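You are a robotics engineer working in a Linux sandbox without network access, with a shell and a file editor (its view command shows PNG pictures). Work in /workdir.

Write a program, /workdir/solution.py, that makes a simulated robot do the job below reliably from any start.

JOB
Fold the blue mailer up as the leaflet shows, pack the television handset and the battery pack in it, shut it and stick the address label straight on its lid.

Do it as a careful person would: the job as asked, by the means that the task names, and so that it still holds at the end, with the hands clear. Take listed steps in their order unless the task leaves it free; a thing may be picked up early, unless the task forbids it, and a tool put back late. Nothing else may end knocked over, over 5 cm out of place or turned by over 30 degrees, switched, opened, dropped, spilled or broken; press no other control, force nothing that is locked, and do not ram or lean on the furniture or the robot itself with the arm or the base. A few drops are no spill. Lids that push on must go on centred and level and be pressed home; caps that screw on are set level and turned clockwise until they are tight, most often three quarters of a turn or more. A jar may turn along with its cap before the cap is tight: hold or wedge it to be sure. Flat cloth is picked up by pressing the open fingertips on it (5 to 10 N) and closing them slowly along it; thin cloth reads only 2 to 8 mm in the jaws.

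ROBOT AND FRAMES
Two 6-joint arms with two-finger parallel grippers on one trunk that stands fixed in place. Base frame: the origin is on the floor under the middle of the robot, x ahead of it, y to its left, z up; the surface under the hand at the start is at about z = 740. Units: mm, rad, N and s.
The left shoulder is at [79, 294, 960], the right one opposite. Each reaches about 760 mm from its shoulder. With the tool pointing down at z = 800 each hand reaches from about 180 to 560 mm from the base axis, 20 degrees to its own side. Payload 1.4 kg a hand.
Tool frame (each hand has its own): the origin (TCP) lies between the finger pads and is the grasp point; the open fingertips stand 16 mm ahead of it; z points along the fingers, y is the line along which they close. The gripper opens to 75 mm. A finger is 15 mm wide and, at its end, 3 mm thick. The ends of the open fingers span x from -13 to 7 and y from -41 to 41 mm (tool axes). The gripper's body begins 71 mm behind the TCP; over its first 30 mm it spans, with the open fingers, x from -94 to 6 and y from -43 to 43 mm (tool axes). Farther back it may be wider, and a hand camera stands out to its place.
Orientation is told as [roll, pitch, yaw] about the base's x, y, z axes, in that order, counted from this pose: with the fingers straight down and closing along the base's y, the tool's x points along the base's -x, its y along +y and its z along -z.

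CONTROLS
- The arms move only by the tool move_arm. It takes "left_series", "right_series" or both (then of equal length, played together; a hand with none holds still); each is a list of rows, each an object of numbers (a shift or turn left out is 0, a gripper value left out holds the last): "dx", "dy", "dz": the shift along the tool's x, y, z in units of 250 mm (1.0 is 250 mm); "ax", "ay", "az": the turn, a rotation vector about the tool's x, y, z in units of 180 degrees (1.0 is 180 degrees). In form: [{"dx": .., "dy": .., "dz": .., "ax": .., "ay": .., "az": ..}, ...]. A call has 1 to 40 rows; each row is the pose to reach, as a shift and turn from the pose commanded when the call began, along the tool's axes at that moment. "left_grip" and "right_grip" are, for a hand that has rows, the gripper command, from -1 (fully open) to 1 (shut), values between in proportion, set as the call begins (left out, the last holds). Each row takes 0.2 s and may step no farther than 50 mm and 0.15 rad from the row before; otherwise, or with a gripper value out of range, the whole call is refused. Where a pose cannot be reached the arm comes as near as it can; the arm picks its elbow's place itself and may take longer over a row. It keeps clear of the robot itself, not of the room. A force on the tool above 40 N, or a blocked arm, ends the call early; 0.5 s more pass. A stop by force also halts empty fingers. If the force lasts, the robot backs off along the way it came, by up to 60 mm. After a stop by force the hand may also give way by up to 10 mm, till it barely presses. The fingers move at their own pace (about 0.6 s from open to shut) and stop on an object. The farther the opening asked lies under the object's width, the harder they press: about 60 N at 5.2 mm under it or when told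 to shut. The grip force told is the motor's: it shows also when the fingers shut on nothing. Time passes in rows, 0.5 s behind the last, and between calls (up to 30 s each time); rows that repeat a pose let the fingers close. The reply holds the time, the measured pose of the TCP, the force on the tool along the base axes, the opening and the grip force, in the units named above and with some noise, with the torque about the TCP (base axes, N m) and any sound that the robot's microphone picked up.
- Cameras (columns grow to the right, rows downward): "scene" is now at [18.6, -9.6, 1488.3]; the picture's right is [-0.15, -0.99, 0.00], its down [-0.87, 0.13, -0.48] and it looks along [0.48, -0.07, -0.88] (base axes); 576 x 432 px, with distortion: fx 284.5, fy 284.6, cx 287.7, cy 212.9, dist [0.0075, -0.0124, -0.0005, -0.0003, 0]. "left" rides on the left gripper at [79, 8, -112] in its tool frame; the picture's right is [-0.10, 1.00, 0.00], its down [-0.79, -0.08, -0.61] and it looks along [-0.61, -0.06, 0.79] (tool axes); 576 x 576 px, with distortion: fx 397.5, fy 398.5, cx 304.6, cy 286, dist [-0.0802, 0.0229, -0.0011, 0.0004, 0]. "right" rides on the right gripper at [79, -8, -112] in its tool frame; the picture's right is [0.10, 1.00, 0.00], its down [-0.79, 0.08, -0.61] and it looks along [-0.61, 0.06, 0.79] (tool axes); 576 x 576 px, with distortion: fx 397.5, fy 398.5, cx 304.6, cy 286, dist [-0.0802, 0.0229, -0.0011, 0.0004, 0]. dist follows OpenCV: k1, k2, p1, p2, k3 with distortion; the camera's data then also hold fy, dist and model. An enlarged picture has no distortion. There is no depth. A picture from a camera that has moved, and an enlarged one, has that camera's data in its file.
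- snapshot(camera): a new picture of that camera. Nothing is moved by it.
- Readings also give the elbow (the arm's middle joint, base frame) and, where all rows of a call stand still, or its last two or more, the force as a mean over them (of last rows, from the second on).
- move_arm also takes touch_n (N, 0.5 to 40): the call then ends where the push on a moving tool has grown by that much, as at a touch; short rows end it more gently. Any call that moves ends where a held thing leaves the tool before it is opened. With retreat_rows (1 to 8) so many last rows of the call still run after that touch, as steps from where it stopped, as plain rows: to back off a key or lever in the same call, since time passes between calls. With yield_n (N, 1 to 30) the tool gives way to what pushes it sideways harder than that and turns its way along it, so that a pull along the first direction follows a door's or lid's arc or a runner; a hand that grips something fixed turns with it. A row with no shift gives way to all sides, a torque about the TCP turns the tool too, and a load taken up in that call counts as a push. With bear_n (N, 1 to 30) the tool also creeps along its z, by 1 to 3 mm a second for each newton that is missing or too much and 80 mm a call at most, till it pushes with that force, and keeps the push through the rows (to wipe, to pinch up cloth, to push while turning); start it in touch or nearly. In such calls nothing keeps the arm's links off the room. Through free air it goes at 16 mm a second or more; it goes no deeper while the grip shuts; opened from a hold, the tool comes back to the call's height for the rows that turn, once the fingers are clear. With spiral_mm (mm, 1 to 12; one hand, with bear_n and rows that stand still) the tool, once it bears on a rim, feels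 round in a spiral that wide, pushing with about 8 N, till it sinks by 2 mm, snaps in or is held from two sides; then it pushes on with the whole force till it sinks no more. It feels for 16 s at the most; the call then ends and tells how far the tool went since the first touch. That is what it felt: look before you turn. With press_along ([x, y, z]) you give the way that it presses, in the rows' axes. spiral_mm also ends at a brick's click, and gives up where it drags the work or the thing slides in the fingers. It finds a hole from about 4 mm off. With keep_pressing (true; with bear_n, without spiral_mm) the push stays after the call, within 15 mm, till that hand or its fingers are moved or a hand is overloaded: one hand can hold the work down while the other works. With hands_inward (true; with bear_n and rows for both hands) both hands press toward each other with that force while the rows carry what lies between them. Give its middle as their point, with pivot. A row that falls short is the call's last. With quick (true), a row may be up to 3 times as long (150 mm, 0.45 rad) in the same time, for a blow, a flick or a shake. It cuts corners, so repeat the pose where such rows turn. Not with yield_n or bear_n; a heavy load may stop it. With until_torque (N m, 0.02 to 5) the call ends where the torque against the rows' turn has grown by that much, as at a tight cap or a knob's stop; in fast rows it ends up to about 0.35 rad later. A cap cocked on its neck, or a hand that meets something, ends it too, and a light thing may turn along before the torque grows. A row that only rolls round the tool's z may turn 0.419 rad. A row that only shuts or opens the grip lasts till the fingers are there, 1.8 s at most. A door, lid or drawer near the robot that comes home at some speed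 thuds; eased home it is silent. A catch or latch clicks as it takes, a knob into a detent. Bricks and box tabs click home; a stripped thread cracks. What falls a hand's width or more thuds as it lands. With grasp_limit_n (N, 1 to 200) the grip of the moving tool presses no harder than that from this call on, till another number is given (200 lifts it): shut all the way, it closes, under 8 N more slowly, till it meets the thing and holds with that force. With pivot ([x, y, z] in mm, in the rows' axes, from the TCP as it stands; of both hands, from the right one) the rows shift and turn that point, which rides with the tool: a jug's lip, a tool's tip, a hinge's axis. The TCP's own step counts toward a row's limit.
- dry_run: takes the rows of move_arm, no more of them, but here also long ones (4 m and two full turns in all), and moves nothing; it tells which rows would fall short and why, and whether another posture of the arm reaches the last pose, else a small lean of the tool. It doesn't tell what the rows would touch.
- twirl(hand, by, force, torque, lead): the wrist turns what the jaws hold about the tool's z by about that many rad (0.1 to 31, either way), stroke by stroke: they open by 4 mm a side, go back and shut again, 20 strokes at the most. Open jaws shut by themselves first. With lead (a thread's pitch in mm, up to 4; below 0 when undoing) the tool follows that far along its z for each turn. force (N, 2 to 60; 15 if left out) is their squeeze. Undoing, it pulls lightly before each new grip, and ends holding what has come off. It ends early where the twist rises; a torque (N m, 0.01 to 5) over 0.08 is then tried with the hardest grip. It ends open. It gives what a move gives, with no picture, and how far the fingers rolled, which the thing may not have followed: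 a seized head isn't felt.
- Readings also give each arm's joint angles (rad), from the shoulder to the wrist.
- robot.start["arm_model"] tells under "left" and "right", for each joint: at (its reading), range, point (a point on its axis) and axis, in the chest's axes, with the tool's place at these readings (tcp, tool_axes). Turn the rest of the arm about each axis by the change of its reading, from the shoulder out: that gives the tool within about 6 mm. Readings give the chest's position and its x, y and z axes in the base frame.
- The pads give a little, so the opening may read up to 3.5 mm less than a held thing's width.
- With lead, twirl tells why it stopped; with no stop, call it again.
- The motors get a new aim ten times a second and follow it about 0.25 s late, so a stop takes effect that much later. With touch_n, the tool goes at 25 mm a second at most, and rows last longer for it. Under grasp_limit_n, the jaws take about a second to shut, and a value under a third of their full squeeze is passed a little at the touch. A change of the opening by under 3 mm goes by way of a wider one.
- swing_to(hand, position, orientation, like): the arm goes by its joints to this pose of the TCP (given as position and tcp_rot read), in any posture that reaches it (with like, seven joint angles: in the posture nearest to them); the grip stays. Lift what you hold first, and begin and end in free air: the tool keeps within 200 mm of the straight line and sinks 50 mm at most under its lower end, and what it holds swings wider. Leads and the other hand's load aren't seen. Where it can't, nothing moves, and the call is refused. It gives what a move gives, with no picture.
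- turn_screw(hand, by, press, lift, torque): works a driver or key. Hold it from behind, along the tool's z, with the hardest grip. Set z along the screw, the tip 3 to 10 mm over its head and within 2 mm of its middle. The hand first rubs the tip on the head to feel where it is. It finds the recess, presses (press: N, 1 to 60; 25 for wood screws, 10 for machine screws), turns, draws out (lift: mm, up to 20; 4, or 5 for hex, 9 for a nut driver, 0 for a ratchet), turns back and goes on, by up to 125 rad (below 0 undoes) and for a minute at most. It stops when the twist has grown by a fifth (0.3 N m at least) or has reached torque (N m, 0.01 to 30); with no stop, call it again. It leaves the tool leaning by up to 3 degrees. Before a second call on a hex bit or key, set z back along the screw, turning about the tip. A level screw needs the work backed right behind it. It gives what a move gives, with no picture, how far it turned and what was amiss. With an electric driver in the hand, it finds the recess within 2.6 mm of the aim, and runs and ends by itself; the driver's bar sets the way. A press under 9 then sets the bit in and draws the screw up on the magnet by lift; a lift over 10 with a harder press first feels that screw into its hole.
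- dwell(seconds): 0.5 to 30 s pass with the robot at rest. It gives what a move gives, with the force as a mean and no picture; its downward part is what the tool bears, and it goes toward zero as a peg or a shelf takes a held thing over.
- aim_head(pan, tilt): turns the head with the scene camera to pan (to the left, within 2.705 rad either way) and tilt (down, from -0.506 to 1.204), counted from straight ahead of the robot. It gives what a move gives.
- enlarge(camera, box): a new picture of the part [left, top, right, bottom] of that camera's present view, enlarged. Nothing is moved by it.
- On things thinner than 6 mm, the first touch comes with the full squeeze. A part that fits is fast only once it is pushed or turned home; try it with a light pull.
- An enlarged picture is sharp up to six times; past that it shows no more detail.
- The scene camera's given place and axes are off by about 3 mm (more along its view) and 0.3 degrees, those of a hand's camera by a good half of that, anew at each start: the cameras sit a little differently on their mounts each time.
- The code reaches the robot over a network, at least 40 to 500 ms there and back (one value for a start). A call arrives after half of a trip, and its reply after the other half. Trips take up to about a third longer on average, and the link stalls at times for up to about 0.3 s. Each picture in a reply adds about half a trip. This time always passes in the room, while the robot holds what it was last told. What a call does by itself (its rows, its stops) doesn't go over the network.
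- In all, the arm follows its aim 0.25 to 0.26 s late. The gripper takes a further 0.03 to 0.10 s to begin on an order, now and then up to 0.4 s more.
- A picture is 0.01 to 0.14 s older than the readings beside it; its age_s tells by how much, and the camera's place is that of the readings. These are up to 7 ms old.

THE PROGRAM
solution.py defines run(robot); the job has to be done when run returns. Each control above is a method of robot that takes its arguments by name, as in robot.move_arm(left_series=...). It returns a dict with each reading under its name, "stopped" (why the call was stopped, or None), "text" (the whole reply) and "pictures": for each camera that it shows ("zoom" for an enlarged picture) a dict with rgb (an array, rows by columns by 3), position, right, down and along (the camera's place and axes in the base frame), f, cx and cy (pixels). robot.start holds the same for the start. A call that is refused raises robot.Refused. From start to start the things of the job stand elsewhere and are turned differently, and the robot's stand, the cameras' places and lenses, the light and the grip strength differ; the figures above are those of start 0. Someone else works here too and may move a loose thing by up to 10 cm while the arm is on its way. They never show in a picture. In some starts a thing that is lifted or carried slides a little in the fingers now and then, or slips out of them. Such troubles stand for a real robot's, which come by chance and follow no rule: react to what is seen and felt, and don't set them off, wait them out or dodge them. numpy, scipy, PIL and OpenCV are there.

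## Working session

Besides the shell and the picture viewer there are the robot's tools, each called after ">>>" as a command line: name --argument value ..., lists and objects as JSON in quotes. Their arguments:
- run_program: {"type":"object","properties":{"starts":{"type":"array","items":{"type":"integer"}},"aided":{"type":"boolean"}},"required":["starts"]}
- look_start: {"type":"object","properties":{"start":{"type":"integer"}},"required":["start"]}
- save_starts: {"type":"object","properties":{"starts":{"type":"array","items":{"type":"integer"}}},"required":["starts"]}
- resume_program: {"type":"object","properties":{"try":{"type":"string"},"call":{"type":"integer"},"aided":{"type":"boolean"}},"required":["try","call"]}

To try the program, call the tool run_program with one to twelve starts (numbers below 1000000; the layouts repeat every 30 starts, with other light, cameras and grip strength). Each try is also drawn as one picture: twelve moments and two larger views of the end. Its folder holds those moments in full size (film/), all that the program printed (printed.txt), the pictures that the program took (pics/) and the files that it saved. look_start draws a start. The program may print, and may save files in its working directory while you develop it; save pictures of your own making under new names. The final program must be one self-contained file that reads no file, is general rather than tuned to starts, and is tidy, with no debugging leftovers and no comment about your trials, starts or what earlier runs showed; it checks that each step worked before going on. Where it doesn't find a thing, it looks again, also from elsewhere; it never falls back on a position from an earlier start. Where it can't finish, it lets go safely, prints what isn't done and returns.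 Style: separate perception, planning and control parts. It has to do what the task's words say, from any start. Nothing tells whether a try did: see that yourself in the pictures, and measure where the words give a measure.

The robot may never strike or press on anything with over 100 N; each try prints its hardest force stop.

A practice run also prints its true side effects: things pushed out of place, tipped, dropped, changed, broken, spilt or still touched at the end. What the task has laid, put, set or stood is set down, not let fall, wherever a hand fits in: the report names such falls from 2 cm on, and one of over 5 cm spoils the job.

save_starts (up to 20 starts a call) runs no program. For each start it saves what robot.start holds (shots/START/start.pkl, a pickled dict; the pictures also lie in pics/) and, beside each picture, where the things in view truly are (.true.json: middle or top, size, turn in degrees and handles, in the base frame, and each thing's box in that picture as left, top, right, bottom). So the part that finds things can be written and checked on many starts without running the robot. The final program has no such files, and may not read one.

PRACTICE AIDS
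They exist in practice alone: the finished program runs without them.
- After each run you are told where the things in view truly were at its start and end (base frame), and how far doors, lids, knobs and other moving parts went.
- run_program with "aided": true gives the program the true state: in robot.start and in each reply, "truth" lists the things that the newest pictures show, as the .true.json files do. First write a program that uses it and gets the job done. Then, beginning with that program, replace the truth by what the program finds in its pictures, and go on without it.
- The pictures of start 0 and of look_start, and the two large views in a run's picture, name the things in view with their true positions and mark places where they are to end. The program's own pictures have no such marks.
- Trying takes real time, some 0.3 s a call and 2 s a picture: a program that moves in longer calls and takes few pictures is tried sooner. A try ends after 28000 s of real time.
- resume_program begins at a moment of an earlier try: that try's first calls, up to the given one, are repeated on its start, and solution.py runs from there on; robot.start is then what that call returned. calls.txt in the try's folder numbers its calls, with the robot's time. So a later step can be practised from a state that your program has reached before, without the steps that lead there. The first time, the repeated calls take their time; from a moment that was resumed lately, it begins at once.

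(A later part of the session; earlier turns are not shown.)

```bash
cd /workdir && cat src/f_walls.py dev/r2.py dev/aided.py
```

```text
    # ---- sliding the blank ----

    def slide(self, path, points):
        """Press both hands on the card and take it through the places of a path."""
        tracks = {}
        for side, point in points.items():
            spots = [place.world(point) for place in path]
            drags = [6 * step / max(np.linalg.norm(step), 8) for step in np.diff(spots, axis=0)]
            tracks[side] = [Way(spot, dragging(side, spot), drag - 10 * UP)
                            for spot, drag in zip(spots, [np.zeros(3)] + drags)]
        self.reach({side: track[0].moved(UP * 14) for side, track in tracks.items()},
                   dict.fromkeys(SIDES, 0))
        self.bear({side: track[0] for side, track in tracks.items()}, 10)
        self.go({side: track[1:] for side, track in tracks.items()}, step=18)
        for _ in range(2):
            lags = {side: (track[-1].point - self.hands[side].point()) * (1, 1, 0)
                    for side, track in tracks.items()}
            if max(map(np.linalg.norm, lags.values())) < 5:
                break
            self.go({side: [self.hands[side].way.moved(0.8 * lag, self.hands[side].way.force, 2)]
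                     for side, lag in lags.items()})
        self.lift_off(SIDES)

    def square_up(self, goal, hindrance):
        """Slide and turn the flat blank to the place where it is folded."""
        for _ in range(8):
            place = self.mailer.place
            if place.distance(goal) < 12 and abs(wrap(place.yaw - goal.yaw)) < 4:
                return
            path = route(place, goal, *hindrance)
            beyond = [abs(p.yaw - place.yaw) > 52 for p in path] + [True]
            path = path[:beyond.index(True)]
            self.slide(path, drag_points(path))
            self.park()
            self.find_blank()
        raise Setback("the blank does not follow the hands")

    # ---- the back wall ----

    def open_wing(self):
        mailer, wing = self.mailer, ("wing", LEFT)
        holder = mailer.way((70, 170, CARD), tool(-V, 22, unit(V - U)))
        self.reach({RIGHT: holder.moved(UP * 14)}, dict.fromkeys(SIDES, 0))
        self.bear({RIGHT: holder}, 15)
        self.pry(LEFT, wing, (-138.5, 174), turn(V, 4) @ tool(-V, 6, V), 7, 55)
        self.lift_off(SIDES)

    def grip_wing(self, holder):
        """Hold the base down with the right hand and take the left wing in the other."""
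        mailer, gap = self.mailer, 42
        grip = on_wing(mailer, mailer.angles["back"], mailer.angles["lid"], 0)
        if mailer.angles["back"] < 15:
            lower = TIP + vec(0, gap / 2 + 3, 0)
            ways = [replace(grip, point=mailer.place.world((u, 178, w)), at=lower)
                    for u, w in ((-156, 12), (-152, 3), (-118, 3))]
        else:
            ways = [grip.moved(-back * grip.axes @ UP) for back in (48, 0)]
        self.reach({RIGHT: holder.moved(UP * 14), LEFT: ways[0]}, {LEFT: gap, RIGHT: 0})
        self.bear({RIGHT: holder}, 16)
        self.go({LEFT: ways[1:]}, step=9)
        self.go({LEFT: [grip.moved(rows=5)]}, {LEFT: 0})

    def release_wing(self, wall, lid):
        """Let the creases spring back to about the given angles, and draw the fingers off."""
        free = on_wing(self.mailer, wall, lid, 0)
        self.go({LEFT: [free]}, step=15)
        self.go({}, {LEFT: 30})
        self.go({LEFT: [free.moved(-50 * free.axes @ UP)]})
        self.lift_off(SIDES)

    def raise_lid(self):
        """Fold the back wall far enough for the lid to stay off the table."""
        mailer = self.mailer
        self.grip_wing(mailer.way((-15, -22, CARD), tool(U, 14, heading(150))))
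        self.go({LEFT: [on_wing(mailer, wall, min(80 - wall, 0))
                        for wall in between(mailer.angles["back"], 96)]}, step=15)
        self.body.wait(5)
        self.go({LEFT: [on_wing(mailer, 75, 0, 0.5)]}, step=15)
        self.release_wing(49, -2)

    def fold_back_wall(self):
        """Take the wall over by the lid's wing; the lid stays upright and so bends back."""
        mailer = self.mailer
        rest, lid = mailer.angles["back"], mailer.angles["lid"]
        self.grip_wing(mailer.way((-15, -32, CARD), tool(U, 22, heading(130))))
        self.go({RIGHT: [self.hands[RIGHT].way.moved(force=mailer.place.axes @ V * 3 - UP * 18)],
                 LEFT: [on_wing(mailer, wall, np.interp(wall, (80, WALL_STOP), (lid, -62)))
                        for wall in between(rest, WALL_STOP + 2)]}, step=15)
        self.crease(LEFT)
        self.go({LEFT: [on_wing(mailer, 112, -48, 0.4)]}, step=15)
        self.release_wing(86, -33)

    def shift_to(self, goal):
        """Slide the blank, whose side walls still lie flat, a short way."""
        place = self.mailer.place
        goal = replace(goal, yaw=place.yaw + wrap(goal.yaw - place.yaw))
        self.slide([place, goal], {side: vec(128 * side, -12, CARD) for side in SIDES})

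    # ---- the front wall and the ears ----

    def fold_front_wall(self):
        mailer = self.mailer
        holder = mailer.way((30, 11, CARD), tool(heading(-22), 23, -U))
        self.reach({RIGHT: holder.moved(UP * 14)}, dict.fromkeys(SIDES, 0))
        self.hold(RIGHT, holder, 18, mailer.place.axes @ V)
        self.pry(LEFT, "front", FRONT_EDGE, turn(U, -3) @ tool(heading(145)), 8, 44)
        self.look()
        rest = self.mailer.angles["front"]
        self.take_edge(LEFT, behind_front_wall(mailer, rest))
        self.go({LEFT: [behind_front_wall(mailer, a) for a in between(rest, WALL_STOP, 10)]}, step=15)
        self.crease(LEFT)
        self.go({LEFT: [behind_front_wall(mailer, *way) for way in ((112, 0.4), (80, 0), (60, 0))]},
                step=15)
        self.lift_off(SIDES, 70)

    def fold_ears(self, side, walls):
        mailer = self.mailer
        holder = holding(mailer, -side)
        self.reach({-side: holder.moved(UP * 14)}, dict.fromkeys(SIDES, 0))
        self.bear({-side: holder}, 16)
        for wall in walls:
            rest = mailer.angles[wall + " ear", side]
            self.reach({side: behind_ear(mailer, wall, side, rest, 0, 10)})
            self.go({side: [behind_ear(mailer, wall, side, a) for a in between(rest, 146)]}, step=12)
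            self.crease(side)
            self.go({side: [behind_ear(mailer, wall, side, a, 0) for a in (125, 100, 75)]}, step=15)
            self.lift_off([side], 45)
        self.lift_off([-side], 70)

    # ---- the side walls ----

    def roll_side_wall(self, side):
        mailer, gap = self.mailer, 52
        holder = holding(mailer, -side)
        self.reach({-side: holder.moved(UP * 14)}, {side: gap, -side: 0})
        self.hold(-side, holder, 16, mailer.place.axes @ U * -3 * side)
        axes = turn(V, -4 * side) @ tool(-V, 4, V)
        self.pry(side, ("top", side), vec(side * 224.5, 0), axes, 4.5, 52, gap)
        self.look()
        rest = [self.mailer.angles[name, side] for name in ("outer", "top", "inner")]
        self.take_edge(side, rolling(self.mailer, side, rest[0], rest[1], gap))
        self.go({side: [rolling(self.mailer, side, *angles, gap) for angles in ROLL[:6]]}, step=12)
        DEV.get("hook", lambda *_: 0)("over")  # DEV
        tool_axes = tool(-V, 4, V)
        for width, height in ((52, 56), (48, 44), (40, 34), (28, 27), (16, 24)):
            way = mailer.way((side * (102 - width / 2), -5, height), tool_axes, -UP * 3, rows=2)
            self.go({side: [way]}, {side: width})
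        DEV.get("hook", lambda *_: 0)("near")  # DEV
        way = mailer.way((side * 95, -5, 24), tool_axes, rows=6)
        self.go({side: [way]}, {side: 6})
        DEV.get("hook", lambda *_: 0)("pinched")  # DEV
        self.go({}, {side: 45})
        self.lift_off(SIDES, 70)
@guarded
def run(robot):
    j=restore(robot,'032','wing'); DEV['quiet']=('scene','hand','park','checkpoint','lift_off','bear','watch')
    j.raise_lid()
    if watch(j,'lid0',False)['back']<40: return
    j.shift_to(Place(405,15,-90))
    watch(j,'lid')
    j.fold_back_wall()
    if watch(j,'back')['back']<70: return
    j.fold_front_wall()
    if watch(j,'front')['front']<70: return
    for s in (LEFT,RIGHT): j.fold_ears(s,('front','back'))
    A=watch(j,'ears')
    if min(A[w+' ear',s] for w in('front','back') for s in SIDES)<70: return
    DEV['hook']=lambda tag: shot(j,tag,(RIGHT,LEFT))
    j.roll_side_wall(LEFT); watch(j,'sideL')
def aided_look(self, camera='scene'):
    if type(self.body.robot).__name__ == 'Sim':
        self.body.call('snapshot', camera=camera); self.mailer = Mailer(true_place(), true_angles()); DEV['place'] = self.mailer.place
    else: shot(self)
Job.look = aided_look
def shot(j,tag='',cams=()):
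    p=j.mailer.place; n0=DEV['n']; j.eyes.scene(p.world([(u,v,w) for u in(-140,140) for v in(60,200) for w in(40,170)])); j.eyes.scene(p.world([(u,v,w) for u in(-240,240) for v in(-120,230) for w in(0,150)]))
    for s in cams: j.eyes.hand(s)
    t=true_place(); b=j.bias; j.mailer=Mailer(Place(t.x+b[0],t.y+b[1],t.yaw+b[2]),true_angles()); DEV['place']=j.mailer.place; DEV['age']=DEV['n']-n0; log('##',tag,truth_text()); DEV['age']=0
def watch(j,tag,ck=True):
    j.go({s:[watching(j.mailer,s)] for s in SIDES},step=45,free=True); shot(j,tag,SIDES)
    DEV.setdefault('data',[]).append((tag,DEV['n'],deepcopy(DEV['truth']))); pickle.dump(DEV['data'],open('data.pkl','wb'))
    if ck: checkpoint(j,tag)
    return j.mailer.angles
from copy import deepcopy
```

```bash
cd /workdir && cat dev/dev.py dev/h.py /tmp/k.py dev/build.py dev/lg.sh dev/sheet.py dev/util.py
```

```text
# ---- development helpers (never part of the final file) ----
import os, pickle, time
np.set_printoptions(precision=1, suppress=True, linewidth=200)
TRUTHNAME = {'front': 'front wall', 'back': 'back wall', 'lid': 'lid', 'flap': 'tuck flap'}
SHORT = {'front': 'F', 'back': 'B', 'lid': 'L', 'flap': 'T'}
for s_, w_ in ((1, 'right'), (-1, 'left')):
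    for k_, t_, a_ in (('front ear', 'front ear', 'fe'), ('back ear', 'back ear', 'be'), ('wing', 'lid wing', 'w'), ('outer', 'outer wall', 'o'), ('top', 'wall top', 't'), ('inner', 'inner wall', 'i')):
        TRUTHNAME[k_, s_] = w_ + ' ' + t_; SHORT[k_, s_] = w_[0].upper() + a_
DEV = {'n': 0, 'truth': {}, 'file': None, 'place': None, 'tag': '', 'echo': False}
def log(*a):
    line = ' '.join(str(x) for x in a)
    if DEV['echo']: print(line); return
    if DEV['file'] is None: DEV['file'] = open('log.txt', 'w')
    DEV['file'].write(line + '\n'); DEV['file'].flush()
def take_truth(reply):
    for t in reply.get('truth') or []: DEV['truth'][t['name']] = dict(t, n=DEV['n'])
def true_angles():
    return {k: DEV['truth'].get('blue mailer ' + n, {'now': 0.0})['now'] for k, n in TRUTHNAME.items()}
def true_place(name='blue mailer'):
    t = DEV['truth'][name]; return Place(t['centre'][0], t['centre'][1], t['yaw'])
def angle_text(A): return ' '.join(f'{SHORT[k]}={a:.0f}' + '?' * (DEV['truth'].get('blue mailer ' + TRUTHNAME[k], {}).get('n', 0) < DEV['n'] - DEV.get('age', 0)) for k, a in A.items() if abs(a) > 1.5)
def truth_text():
    if 'blue mailer' not in DEV['truth']: return ''
    p = true_place(); return f"box({p.x:.0f},{p.y:.0f},{p.yaw:.0f},t{DEV['truth']['blue mailer'].get('tilt')}) " + angle_text(true_angles())
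def trace(body, name, reply):
    import sys
    DEV['n'] += 1; take_truth(reply)
    f = sys._getframe(2); names = []
    while f and len(names) < 2:
        if f.f_code.co_name not in ('go', 'call', 'wait', '<lambda>', '<listcomp>', '<dictcomp>', 'move'): names.append(f.f_code.co_name)
        f = f.f_back
    o = f"[{DEV['n']}] {'<'.join(names)}"
    if 'left_position' in reply:
        P = DEV['place'] or Place(0, 0, 0); o += f" t={reply['t']:.0f}"
        for h in body.hands.values():
            if np.linalg.norm(h.read_tcp - getattr(h, 'logged', 0)) > 1.5 or abs(h.gap - getattr(h, 'lgap', 0)) > 1.5:
                o += f" |{h.name[0]}{P.local(h.point()).round().astype(int)} F{(h.force @ P.axes).round().astype(int)} g{h.gap:.0f}"; h.logged = h.read_tcp; h.lgap = h.gap
        for line in reply['text'].split('\n'):
            if line and not line.startswith(('t:', 'left_', 'right_', 'chest', 'head', 'left joints', 'right joints', 'stops so far')): o += '\n      > ' + line[:200]
    quiet = DEV.get('quiet') and any(q in names[0] for q in DEV['quiet']) and '>' not in o
    if reply.get('truth') and not quiet:
        now = truth_text().split(); o += ' ' + ' '.join(x for x in now if x not in DEV.get('last', ()) and x[-1] != '?'); DEV['last'] = [x.rstrip('?') for x in now]
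    if type(body.robot).__name__ == 'Sim': o += '   ' + body.robot.contacts()
    if not quiet: log(o.rstrip())
def guarded(f):
    def run(robot):
        import traceback
        t0 = time.time(); take_truth(robot.start)
        try: f(robot)
        except Exception as e: log(traceback.format_exc()); print('EXC', repr(e)[:150])
        log('real time', round(time.time() - t0))
    return run
def enc(x, memo):
    t = type(x)
    if t.__name__ in ('Thing',): return ('@thing', x.name)
    if isinstance(x, tuple) and hasattr(x, '_fields'): return ('@nt', t.__name__, [enc(v, memo) for v in x])
    if t in (list, tuple): return t(enc(v, memo) for v in x)
    if t is dict: return ('@dict', [(enc(k, memo), enc(v, memo)) for k, v in x.items()])
    if globals().get(t.__name__) is t and hasattr(x, '__dict__'):
        if id(x) in memo: return ('@ref', id(x))
        memo[id(x)] = 1
        return ('@obj', t.__name__, id(x), {k: enc(v, memo) for k, v in vars(x).items() if k not in ('robot', 'go') and not (t.__name__ == 'Picture' and k in ('rgb', 'blue', 'green', 'light'))})
    return x
def dec(x, memo):
    if type(x) is tuple and x and isinstance(x[0], str):
        if x[0] == '@thing': return [t for t in (HANDSET, BATTERY, LABEL, FEEDER) if t.name == x[1]][0]
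        if x[0] == '@nt': return globals()[x[1]](*[dec(v, memo) for v in x[2]])
        if x[0] == '@dict': return {dec(k, memo): dec(v, memo) for k, v in x[1]}
        if x[0] == '@ref': return memo[x[1]]
        if x[0] == '@obj':
            o = memo[x[2]] = object.__new__(globals()[x[1]]); o.__dict__.update({k: dec(v, memo) for k, v in x[3].items()}); return o
    if type(x) in (list, tuple): return type(x)(dec(v, memo) for v in x)
    return x
def checkpoint(job, name):
    if type(job.body.robot).__name__ == 'Sim': return
    job.body.wait(0.5); job.body.sounds = ''
    pickle.dump((enc(job, {}), DEV['n'], DEV['truth']), open(f'ck_{name}.pkl', 'wb')); log(f"=== checkpoint {name} at call {DEV['n']}"); print('ck', name, DEV['n'])
def restore(robot, run, name):
    import glob
    x, DEV['n'], DEV['truth'] = pickle.load(open(glob.glob(f'/workdir/runs/{run}*/ck_{name}.pkl')[0], 'rb'))
    job = dec(x, {}); job.body.robot = robot; job.go = job.body.go; DEV['place'] = job.mailer.place; take_truth(robot.start)
    for h in job.hands.values():
        before = h.read_tcp; h.read(robot.start); log('restored', h.name, h.read_tcp - before)
    return job
BALLS=np.array([[93, 1, -121, 8], [89, 0, -35, 6], [-20, -16, -60, 17], [24, -106, -93, -6], [-44, -3, -216, 43], [-152, -44, -94, -6], [-114, 85, -103, -10], [-148, -5, -29, -31], [-118, -8, -197, 25], [-118, 0, -165, 32], [-80, -30, -28, 2], [18, 6, -155, 19], [-56, -27, -180, 14], [-173, -79, -72, -14], [-96, 16, -75, 8], [-32, 5, -176, 31], [-54, -4, -30, 10], [-88, -47, -76, 4]],float); BLINK=[5, 5, 5, 5, 5, 5, 5, 5, 4, 4, 5, 2, 4, 2, 5, 5, 5, 5]
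def link_frames(arm,q):
    total,shift,out=np.eye(3),np.zeros(3),[]
    for point,axis,angle in zip(arm.points,arm.axes,q-arm.home):
        step=rotation(axis*angle); shift=shift+total@(point-step@point); total=total@step
        M=np.eye(4); M[:3,:3]=total; M[:3,3]=shift; out.append(M)
    return np.array(out)
def balls(arm,q,cache={}):
    if id(arm) not in cache:
        T=np.eye(4); T[:3,3],T[:3,:3]=arm.pose(np.zeros(6)); cache[id(arm)]=np.linalg.inv(link_frames(arm,np.zeros(6)))@T
    M=(link_frames(arm,q)@cache[id(arm)])[BLINK]; return np.einsum('kij,kj->ki',M[:,:3,:3],BALLS[:,:3])+M[:,:3,3]
def arms_gap(a,b):
    D=np.linalg.norm(a[:,None]-b[None],axis=2)-BALLS[:,3][:,None]-BALLS[:,3][None]; i,j=np.unravel_index(D.argmin(),D.shape)
    return D.min(),f'{BLINK[i]}{BALLS[i,:3].astype(int).tolist()}>{BLINK[j]}{BALLS[j,:3].astype(int).tolist()}'.replace(' ','')
def check_rows(body,rows):
    worst={}; q={s:h.arm.solve(h.told.tcp,h.told.axes,h.told.goal)[0] for s,h in body.hands.items()}
    for i in range(0,len(next(iter(rows.values())))):
        for s in rows:
            r=rows[s][i]; h=body.hands[s]; q[s]=h.arm.solve(r.tcp,r.axes,q[s])[0]
            for k,x in((h.name+' trunk',trunk_gap(r.tcp,r.axes)+8),(h.name+' joint',np.degrees(np.minimum(q[s]-h.arm.low,h.arm.high-q[s]).min())*4)):
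                if x<worst.get(k,(8,))[0]: worst[k]=(round(x),i)
        x,w=arms_gap(*(balls(body.hands[s].arm,q[s]) for s in(LEFT,RIGHT)))
        if x<worst.get('arms',(8,))[0]: worst['arms']=(round(x),i,w)
    if worst: log('   NEAR',worst)
import glob
open('/tmp/all.py','w').write(''.join(open(f).read() for f in sorted(glob.glob('/workdir/src/*.py'))))
for f_ in ['/tmp/all.py','/workdir/dev/dev.py','/workdir/dev/sim.py','/workdir/dev/aided.py']: exec(compile(open(f_).read(),f_,'exec'))
from PIL import Image,ImageDraw
DEV['echo']=True
ITEMS=[('television handset',(136,42,18),Place(380,380,30),.11,(30,30,30)),('battery pack',(60,45,16),Place(520,360,10),.08,(230,200,30))]
def film(sim,calls=None,n=12,eye=(-250,-420,330),at=(0,20,50),cols=4,size=(380,300),f=560,out='/workdir/pics/s.png',place=None,times=None):
    F=[x for x in sim.frames if calls is None or calls[0]<=x[1]<=calls[1]]; P=place or sim.place()[0]; ims=[]
    for i in (np.linspace(0,len(F)-1,n).round().astype(int) if times is None else [np.argmin([abs(x[0]-t) for x in F]) for t in times]):
        im=Image.fromarray(sim.draw(P.world(eye),P.world(at),size,f,F[i][2])); ImageDraw.Draw(im).text((3,3),f'[{F[i][1]}] {F[i][0]:.1f}',fill=(200,0,0),font_size=14); ims.append(np.array(im))
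    while len(ims)%cols: ims.append(ims[0]*0)
    Image.fromarray(np.vstack([np.hstack(ims[k:k+cols]) for k in range(0,len(ims),cols)])).save(out)
class Eyes:
    def __init__(s,body): pass
def keep(sim,j,name):
    pickle.dump((sim.save(),{s:(tuple(h.told[:4]),vars(h.told.way),h.sag) for s,h in j.hands.items()}),open(f'/tmp/state_{name}.pkl','wb'))
def back(sim,j,name):
    st,H=pickle.load(open(f'/tmp/state_{name}.pkl','rb')); sim.load(st); r=sim.reply()
    for s,h in j.hands.items(): h.read(r); h.told=Row(*H[s][0],Way(**H[s][1])); h.sag=H[s][2]
    j.look()
exec(open('/workdir/dev/clear.py').read())
DEV['quiet']=('park','aided_look','reach','bear')
class Kin(Sim):
    """no physics: the arms stand where they are told, less the push"""
    def run(s,T,path):
        for h in s.arms:
            if path and h in path: s.qc[h]=path[h][-1]
            s.d.qpos[s.jq[h]]=s.qc[h] if not hasattr(s,'job') else s.goal.get(h,s.qc[h])
        mujoco.mj_kinematics(s.m,s.d)
def kin(place,angles,items=()):
    sim=Kin(place,items); j=Job(sim); sim.job=j; sim.goal={}; rows0=j.body._rows
    def rows(ways):
        r=rows0(ways)
        for s in r: sim.goal[HAND_NAME[s]]=r[s][-1].goal
        return r
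    j.body._rows=rows; j.park(gaps={1:0,-1:0}); sim.set_angles(angles); j.look(); return sim,j
exec(open('/workdir/dev/h.py').read())
DEV['quiet']=('',)
for P in (Place(301,7,-88),Place(298,60,-93),Place(310,100,-87)):
    print(P); sim,j=kin(P,{('wing',LEFT):22}); j.raise_lid()
    print('back'); sim,j=kin(Place(405,P.y,P.yaw),{'back':49,'lid':-2,('wing',LEFT):22}); j.fold_back_wall()
"""python3 dev/build.py [extra dev files...] -> solution.py ; 'final' strips development lines"""
import sys,glob,re
src=''.join(open(f).read() for f in sorted(glob.glob('/workdir/src/*.py')))
if sys.argv[1:]==['final']:
    src=''.join(l for l in src.splitlines(True) if not l.rstrip().endswith('# DEV'))
else:
    src+=open('/workdir/dev/dev.py').read()+''.join('\n'+open(f).read() for f in sys.argv[1:])
compile(src,'solution.py','exec'); open('/workdir/solution.py','w').write(src); print(len(src.splitlines()),'lines')
grep -v '^  File\|^    \S\|^           \|^$\|^Traceback\|^The above' /workdir/runs/$1*/log.txt | sed 's/<run//; s/^\(\[[0-9]*\]\) \([a-z_]*\)<[a-z_<>]* /\1 \2 /; s/\[ */[/g; s/  */ /g' | cut -c1-${2:-200}
import sys,glob
from PIL import Image,ImageDraw
def sheet(files,out,cols=3,w=576):
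    ims=[Image.open(f).convert('RGB') for f in files]
    ims=[i.resize((w,int(i.height*w/i.width)),Image.LANCZOS) for i in ims]
    h=max(i.height for i in ims); rows=(len(ims)+cols-1)//cols
    W=Image.new('RGB',(w*min(cols,len(ims)),h*rows))
    for k,(i,f) in enumerate(zip(ims,files)):
        ImageDraw.Draw(i).text((3,3),f.split('/')[-1][:-4],fill=(255,0,0),font_size=14); W.paste(i,((k%cols)*w,(k//cols)*h))
    W.save(out)
if __name__=='__main__':
    run=sorted(glob.glob('/workdir/runs/'+sys.argv[1]+'*'))[-1]
    cols=int(sys.argv[2]); w=int(sys.argv[3]); fs=[]
    for p in sys.argv[4:]: fs+=sorted(glob.glob(run+'/'+(p if '/' in p else 'pics/'+p)+'*.png'))
    sheet(fs,'/workdir/pics/s.png',cols,w); print(run,len(fs))
import json,numpy as np,cv2
from PIL import Image
def loadpic(p):
    c=json.load(open(p.replace('.png','.json')))
    c={k:(np.array(v) if isinstance(v,list) else v) for k,v in c.items()}
    c['rgb']=np.array(Image.open(p).convert('RGB')); return c
def project(c,P):
    P=np.asarray(P,float)-c['position']
    z=P@c['along']; x=P@c['right']/z; y=P@c['down']/z
    if 'dist' in c:
        k1,k2,p1,p2,k3=c['dist']; r2=x*x+y*y; g=1+k1*r2+k2*r2*r2+k3*r2**3
        x,y=x*g+2*p1*x*y+p2*(r2+2*x*x),y*g+p1*(r2+2*y*y)+2*p2*x*y
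    return np.stack([c['f']*x+c['cx'],c.get('fy',c['f'])*y+c['cy']],-1)
def rectify(c,org,yaw,xr,yr,s,z):
    a=np.radians(yaw); u=np.arange(xr[0],xr[1],1/s); v=np.arange(yr[1],yr[0],-1/s)
    U,V=np.meshgrid(u,v)
    P=np.stack([org[0]+U*np.cos(a)-V*np.sin(a),org[1]+U*np.sin(a)+V*np.cos(a),U*0+z],-1)
    q=project(c,P).astype(np.float32)
    return cv2.remap(c['rgb'],q[...,0],q[...,1],cv2.INTER_CUBIC)
```

```bash
cd /workdir && cat src/b_perception.py src/b_things.py
```

```text
# ======================================================================================
# Perception: pictures, the flat blank and the calibration of the hands against it
# ======================================================================================

CARD_TINT = 0.75            # log(blue / red) of the card, over that of the table


class Picture:
    """A picture with its camera's lens and place, and its colours measured against the table's."""

    def __init__(self, data):
        self.rgb = cv2.GaussianBlur(data["rgb"].astype(np.float32), (0, 0), 0.7)
        self.position = vec(*data["position"])
        self.axes = Rotation.from_matrix(
            np.column_stack([data["right"], data["down"], data["along"]])).as_matrix()
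        self.focal = vec(data["f"], data.get("fy", data["f"]))
        self.centre = vec(data["cx"], data["cy"])
        self.distortion = data.get("dist", np.zeros(5))
        self.size = vec(*self.rgb.shape[1::-1])
        self.reading = None
        red, green, blue = np.log(self.rgb + 6).transpose(2, 0, 1)
        layers = np.dstack([blue - red, 2 * green - red - blue, self.rgb.sum(2)])
        table = self._table_colour(layers)
        self.blue = (layers[..., 0] - table[0]) / CARD_TINT
        self.green = layers[..., 1] - table[1]
        self.light = layers[..., 2] / table[2]

    def _table_colour(self, layers):
        """The colour that the greener of the plain pixels on the table top have."""
        x, y = np.mgrid[270:640:4.0, -560:460:4.0]
        seen = self.sample(layers, self.project(np.stack([x, y, x * 0 + TABLE], -1))).reshape(-1, 3)
        plain = seen[(np.abs(seen[:, 0]) < 0.3) & (seen[:, 2] > 150) & (seen[:, 1] > 0.05)]
        if len(plain) < 30:
            return vec(0, 0.14, np.percentile(layers[..., 2], 80))
        return np.median(plain[plain[:, 1] >= np.percentile(plain[:, 1], 25)], 0)

    def moved(self, change):
        """The same picture with its camera shifted and turned (mm, rad)."""
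        other = copy(self)
        other.position = self.position + change[:3]
        other.axes = rotation(change[3:]) @ self.axes
        return other

    def project(self, points):
        local = (points - self.position) @ self.axes
        flat = np.clip(local[..., :2] / np.maximum(local[..., 2:], 1), -1.3, 1.3)
        k1, k2, p1, p2, k3 = self.distortion
        x, y = flat[..., 0], flat[..., 1]
        r2 = x * x + y * y
        gain = 1 + r2 * (k1 + r2 * (k2 + r2 * k3))
        bent = np.stack([x * gain + 2 * p1 * x * y + p2 * (r2 + 2 * x * x),
                         y * gain + 2 * p2 * x * y + p1 * (r2 + 2 * y * y)], -1)
        return bent * self.focal + self.centre

    def sample(self, layer, pixels):
        """A layer's values at pixels; not a number outside the picture."""
        pixels = pixels.astype(np.float32)
        return cv2.remap(layer, pixels[..., 0], pixels[..., 1], cv2.INTER_LINEAR,
                         borderMode=cv2.BORDER_CONSTANT, borderValue=np.nan)


class TopView:
    """A picture laid out on a level plane: rows run along x and columns along y."""

    def __init__(self, picture, height, cell, low=(100, -680), high=(860, 680)):
        self.low, self.cell = vec(*low), cell
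        x, y = np.meshgrid(np.arange(low[0], high[0], cell), np.arange(low[1], high[1], cell),
                           indexing="ij")
        self.points = np.stack([x, y, np.full(x.shape, TABLE + height)], -1)
        pixels = picture.project(self.points)
        self.blue, self.green, self.light = (
            picture.sample(layer, pixels) for layer in (picture.blue, picture.green, picture.light))
        self.card = self.blue > 0.5
        self.table = (np.abs(self.blue) < 0.2) & (self.green > -0.08) & (self.light > 0.5)


def blank_mask(yaw, cell, radius):
    """The flat blank turned by a yaw, on a square grid round the middle of its base."""
    mask = np.zeros((2 * radius + 1,) * 2, np.uint8)
    for panel in PANELS.values():
        corners = (panel.outline @ turn(UP, yaw).T)[:, 1::-1] / cell + radius
        cv2.fillPoly(mask, [np.round(corners * 16).astype(np.int32)], 1, shift=4)
    return mask


def match_blank(picture, near=None):
    """A coarse place of the flat blank, anywhere or near a given one; None if there is none."""
    cell, radius = 5.0, 62
    view = TopView(picture, CARD, cell)
    evidence = np.pad(view.card.astype(np.float32) - view.table, radius)
    allowed = np.ones(view.card.shape, bool)
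    yaws = np.arange(-180, 180, 3.0)
    if near:
        allowed = np.linalg.norm(view.points - near.origin, axis=-1) < 70
        yaws = near.yaw + np.arange(-12, 13, 3.0)
    best, place = 0.0, None
    for yaw in yaws:
        mask = blank_mask(yaw, cell, radius).astype(np.float32)
        template = 3 * mask - 2 * cv2.dilate(mask, np.ones((7, 7)))
        score = cv2.matchTemplate(evidence, template, cv2.TM_CCORR) * allowed / mask.sum()
        if score.max() > best:
            best, place = score.max(), Place(*view.points.reshape(-1, 3)[score.argmax(), :2], yaw)
    return place if best > (0.15 if near else 0.6) else None


def _rim():
    """Points along the flat blank's outer edge, and the directions away from the card."""
    mask = cv2.morphologyEx(blank_mask(0, 1.0, 300), cv2.MORPH_CLOSE, np.ones((7, 7)))
    points, normals = [], []
    for panel in PANELS.values():
        for a, b in zip(panel.outline, np.roll(panel.outline, -1, 0)):
            count = int(np.linalg.norm(b - a) / 6)
            normal = np.cross(unit(b - a), UP)
            for point in (a + (b - a) * (i + 0.5) / count for i in range(count)):
                u, v = (point + 5 * normal)[:2].round().astype(int) + 300
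                at_tab = abs(point[0]) > 224 and 15 < abs(point[1]) < 41
                at_notch = abs(point[0]) < 12 and point[1] < 0
                if not (mask[u, v] or at_tab or at_notch):
                    points.append(point)
                    normals.append(normal)
    return np.array(points), np.array(normals)


RIM_POINTS, RIM_NORMALS = _rim()


def find_rim(picture, place, reach):
    """Where the picture steps from card to table, across the rim and within `reach` px of it."""
    points = place.world(RIM_POINTS)
    pixels = picture.project(points)
    normals = unit(picture.project(place.world(RIM_POINTS + RIM_NORMALS)) - pixels + 1e-9)
    steps = np.arange(-reach - 4, reach + 4.1, 0.5)
    lines = pixels[:, None] + steps[:, None] * normals[:, None]
    blue, light = picture.sample(picture.blue, lines), picture.sample(picture.light, lines)
    valid = (blue[:, :-16] > 0.6) & (blue[:, 16:] < 0.35) & (light[:, 16:] > 0.55)
    fall = np.where(valid, blue[:, 6:-10] - blue[:, 10:-6], 0)
    found = fall.max(1) > 0.2
    near_peak = np.abs(np.arange(fall.shape[1]) - fall.argmax(1)[:, None]) <= 3
    weights = (np.maximum(fall, 0) * near_peak)[found]
    shifts = weights @ steps[8:-8] / weights.sum(1)
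    return points[found], pixels[found] + shifts[:, None] * normals[found], normals[found]


def fit_blank(picture, place):
    """The place of the flat blank, refined from a coarse one; None if it does not fit."""
    for reach in (14, 7, 3):
        points, targets, normals = find_rim(picture, place, reach)
        if len(points) < 60:
            return None
        local = place.local(points)
        fit = least_squares(
            lambda p: ((picture.project(Place(*p).world(local)) - targets) * normals).sum(1),
            vec(place.x, place.y, place.yaw), loss="soft_l1", f_scale=1.0)
        place = Place(*fit.x)
    return place


Sighting = namedtuple("Sighting", "place position axes spread")


def sight_blank(picture, guess):
    """The camera's pose against the flat blank, as if that lay exactly at the guess."""
    coarse = match_blank(picture, guess)
    if coarse is None:
        return None
    twist = np.radians(guess.yaw - coarse.yaw) * UP
    change = np.r_[guess.world(coarse.local(picture.position)) - picture.position, twist]
    scale = vec(1, 1, 1, 0.004, 0.004, 0.004)

    def misfit(trial):
        off = ((picture.moved(trial).project(points) - targets) * normals).sum(1)
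        return np.r_[off, trial / scale / 40]

    for reach in (30, 18, 10, 5, 3):
        points, targets, normals = find_rim(picture.moved(change), guess, reach)
        if len(points) < 30:
            return None
        fit = least_squares(misfit, change, loss="soft_l1" if reach > 10 else "cauchy",
                            f_scale=max(0.7, reach / 8), x_scale=scale)
        change = fit.x
    if np.median(np.abs(fit.fun)) > 0.8:
        return None
    seen = picture.moved(change)
    return Sighting(guess, seen.position, seen.axes, 2 * np.linalg.inv(fit.jac.T @ fit.jac))


class Calibration:
    """How far the joints and the cameras' mounts are off, from sightings of the flat blank."""
    SCENE = 0
    MOUNT = {SCENE: slice(0, 6), RIGHT: slice(6, 12), LEFT: slice(12, 18)}
    JOINTS = {RIGHT: slice(18, 24), LEFT: slice(24, 30)}
    PRIOR = np.r_[2.5, 2.5, 4, [0.004] * 3, [1.2, 1.2, 1.8, 0.002, 0.002, 0.002] * 2,
                  [0.015, 0.015, 0.015, 0.06, 0.06, 0.06] * 2]
    NOISE = {SCENE: vec(0.3, 0.3, 0.3, 3e-4, 3e-4, 3e-4),
             RIGHT: vec(1, 1, 1, 0.005, 0.005, 0.005), LEFT: vec(1, 1, 1, 0.005, 0.005, 0.005)}

    def __init__(self, hands, pictures):
        self.hands = hands
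        self.mounts = {}
        for side, hand in hands.items():
            picture = Picture(pictures[hand.name])
            self.mounts[side] = (hand.read_axes.T @ (picture.position - hand.read_tcp),
                                 hand.read_axes.T @ picture.axes)
        self.values = np.zeros(30)
        self.places = []
        self.sightings = []

    def reading(self, camera, picture):
        """What the robot says of a camera's pose: the pose itself, or its arm's joints."""
        if camera == self.SCENE:
            return picture.position, picture.axes
        (shift, mount), hand = self.mounts[camera], self.hands[camera]
        axes = picture.axes @ mount.T
        return hand.arm.solve(picture.position - axes @ shift, axes, hand.joints)[0]

    def pose(self, camera, reading, values):
        if camera == self.SCENE:
            position, axes = reading
        else:
            tcp, tool_axes = self.hands[camera].arm.pose(reading + values[self.JOINTS[camera]])
            shift, mount = self.mounts[camera]
            position, axes = tcp + tool_axes @ shift, tool_axes @ mount
        error = values[self.MOUNT[camera]]
        return position + axes @ error[:3], axes @ rotation(error[3:])

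    def picture(self, camera, data):
        """A picture with its camera's pose corrected."""
        picture = Picture(data)
        picture.reading = self.reading(camera, picture)
        picture.position, picture.axes = self.pose(camera, picture.reading, self.values)
        return picture

    def learn(self, place, pictures):
        """Take in pictures of the blank lying near one place; tell how many each camera gave."""
        counts = dict.fromkeys(self.MOUNT, 0)
        for camera, picture in pictures:
            sighting = sight_blank(picture, place)
            if sighting:
                spread = sighting.spread + np.diag(self.NOISE[camera] ** 2)
                whiten = np.linalg.inv(np.linalg.cholesky(spread))
                self.sightings.append((len(self.places), camera, picture.reading, sighting, whiten))
                counts[camera] += 1
        self.places.append(vec(place.x, place.y, place.yaw))
        fit = least_squares(self._misfit, np.r_[self.values, np.ravel(self.places)],
                            loss="soft_l1", f_scale=2.0,
                            x_scale=np.r_[self.PRIOR, np.ones(3 * len(self.places))])
        self.values, self.places = fit.x[:30], list(fit.x[30:].reshape(-1, 3))
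        for side, hand in self.hands.items():
            hand.recalibrate(self.values[self.JOINTS[side]])
        log("calibration", counts, np.degrees(self.values[18:]), self.values[:18] / self.PRIOR[:18], "rms", np.sqrt((fit.fun[:-30 - 3 * len(self.places)].reshape(-1, 6) ** 2).mean(1)), self.places)  # DEV
        return counts

    def _misfit(self, unknowns):
        values, places, rows = unknowns[:30], unknowns[30:].reshape(-1, 3), []
        for index, camera, reading, seen, whiten in self.sightings:
            place = Place(*places[index])
            position, axes = self.pose(camera, reading, values)
            back = seen.place.axes @ place.axes.T
            rows.append(whiten @ np.r_[seen.place.world(place.local(position)) - seen.position,
                                       rotvec(back @ axes @ seen.axes.T)])
        return np.r_[np.ravel(rows), values / self.PRIOR, np.ravel(places - self.places) / 30]


# ======================================================================================
# Perception: the loose things
# ======================================================================================

Thing = namedtuple("Thing", "name length width bottom top")
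HANDSET = Thing("television handset", 136, 42, 0, 17)
BATTERY = Thing("battery pack", 60, 45, 0, 16)
LABEL = Thing("address label", 85, 62, 75, 75)
FEEDER = Thing("label feeder", 122, 122, 0, 75)


def corners(thing, margin=0.0):
    """A thing's corners in its own frame, whose x runs along its length."""
    x, y = thing.length / 2 + margin, thing.width / 2 + margin
    return np.array([(a * x, b * y, z) for z in (thing.top, thing.bottom)
                     for a, b in ((1, 1), (-1, 1), (-1, -1), (1, -1))], float)


def feeder_of(label):
    """The feeder's place from that of the label, whose x points to its free end."""
    return Place(*label.world(-40 * U)[:2], label.yaw)


def ramp(values, zero, one):
    return np.clip((values - zero) / (one - zero), 0, 1)


def outline_layer(picture, thing):
    """For each pixel, from 0 to 1, how far it may belong to the thing."""
    if thing is LABEL:
        return (ramp(picture.light - 2.5 * picture.green, 1.3, 1.55)
                * ramp(np.abs(picture.blue), 0.55, 0.35))
    foreign = [ramp(picture.green, -0.04, -0.11), ramp(picture.light, 0.6, 0.35),
               ramp(picture.blue, -0.25, -0.6)]
    return np.max(foreign, 0) * ramp(picture.blue, 0.45, 0.25)


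def looks_like(picture, thing, place):
    """Whether the print and the surroundings at a place are those of the thing."""
    def share(mask, margin=-3.0, shift=0.0):
        face = place.world(corners(thing, margin)[:4] + shift * U)
        total, area = cover(mask.astype(np.float32), picture.project(face))
        return total / max(area, 1)

    if thing is BATTERY:
        return share((picture.green > 0.3) & (picture.blue < -0.6)) > 0.5
    if thing is HANDSET:
        red = (picture.green < -0.3) & (picture.blue < -0.3)
        keys = picture.light > 1.2 * cv2.blur(picture.light, (15, 15))
        return 0.002 < share(red) < 0.1 and share(keys) > 0.03
    dark = (picture.light < 0.8) & (picture.blue < 0.5)
    return 0.02 < share(picture.light < 1.15) < 0.5 and share(dark, 20) - share(dark) / 3 > 0.3


def cover(layer, polygon):
    """The sum of a layer over a convex polygon, and the polygon's area."""
    low = np.clip(np.floor(polygon.min(0)).astype(int) - 1, 0, None)
    patch = layer[low[1]:max(int(polygon[:, 1].max()) + 3, 0),
                  low[0]:max(int(polygon[:, 0].max()) + 3, 0)]
    if patch.size == 0:
        return 0.0, 0.0
    fine = np.zeros(np.array(patch.shape) * 4, np.uint8)
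    hull = cv2.convexHull(np.round(((polygon - low) * 4 + 1.5) * 16).astype(np.int32))
    cv2.fillConvexPoly(fine, hull, 255, shift=4)
    mask = cv2.resize(fine, patch.shape[::-1], interpolation=cv2.INTER_AREA) / 255
    return (mask * patch).sum(), mask.sum()


def climb(score, start, steps, rounds=5):
    """Maximise a score by trying steps along each unknown, halving them round by round."""
    best, value = np.array(start, float), score(start)
    for size in 0.5 ** np.arange(rounds):
        for _ in range(8):
            before = value
            for move in np.vstack([steps, -steps]) * size:
                trial = score(best + move)
                if trial > value:
                    best, value = best + move, trial
            if value == before:
                break
    return best, value


def find_thing(picture, thing, near=None):
    """Where a thing lies (its yaw is that of its length, up to a half turn), or None."""
    layer = outline_layer(picture, thing)
    scale = picture.focal[0] / np.linalg.norm(picture.position - vec(400, 0, TABLE))
    layer = np.maximum(layer, _small_holes(layer, (50 * scale) ** 2))

    def score(p):
        total, area = cover(layer, picture.project(Place(*p).world(corners(thing))))
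        return total - area / 2

    for guess in _candidates(picture, thing, layer, near):
        place = Place(*climb(score, guess, np.diag([4.0, 4.0, 4.0]))[0])
        outline = picture.project(place.world(corners(thing)))
        total, area = cover(layer, outline)
        wide_total, wide_area = cover(layer, picture.project(place.world(corners(thing, 10))))
        whole = (outline > 0).all() and (outline < picture.size).all() and total > 0.82 * area
        alone = wide_total - total < 0.4 * (wide_area - area)
        if DEV.get("v"): print("   cand", thing.name, guess, whole, round(total / max(area, 1), 2), round((wide_total - total) / max(wide_area - area, 1), 2), looks_like(picture, thing, place))  # DEV
        if whole and alone and looks_like(picture, thing, place):
            return replace(place, yaw=180 + wrap(place.yaw, 180))
    return None


def _small_holes(layer, largest):
    labels, _ = ndimage.label(layer < 0.5)
    holes = (np.bincount(labels.ravel()) < largest)[labels] & (labels > 0)
    return cv2.dilate(holes.astype(np.float32), np.ones((3, 3)))


def _candidates(picture, thing, layer, near):
    """The few places where a patch of about the thing's shape stands out best."""
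    cell, radius = 4.0, 24
    view = TopView(picture, thing.top, cell)
    layer = np.nan_to_num(picture.sample(layer, picture.project(view.points)), nan=0.6)
    layer = np.pad(layer, radius, constant_values=0.6)
    grid = np.stack(np.mgrid[-radius:radius + 1, -radius:radius + 1], -1) * cell
    yaws, scores = np.arange(0, 180, 10.0), []
    for yaw in yaws:
        beyond = (np.abs(grid @ turn(UP, yaw)[:2, :2]) - corners(thing)[0, :2]).max(-1)
        inner, ring = beyond < 0, (beyond > 8) & (beyond < 24)
        template = (inner / inner.sum() - ring / ring.sum()).astype(np.float32)
        scores.append(cv2.matchTemplate(layer, template, cv2.TM_CCORR))
    best, turns = np.max(scores, 0), yaws[np.argmax(scores, 0)]
    if near:
        best[np.linalg.norm(view.points - near.origin, axis=-1) > 170] = 0
    best[view.points[..., 0] > (620 if thing is LABEL else 780)] = 0
    for _ in range(6):
        index = np.unravel_index(best.argmax(), best.shape)
        if best[index] < 0.45:
            return
        yield vec(*view.points[index][:2], turns[index])
        best[np.linalg.norm(view.points - view.points[index], axis=-1) < 50] = 0
```

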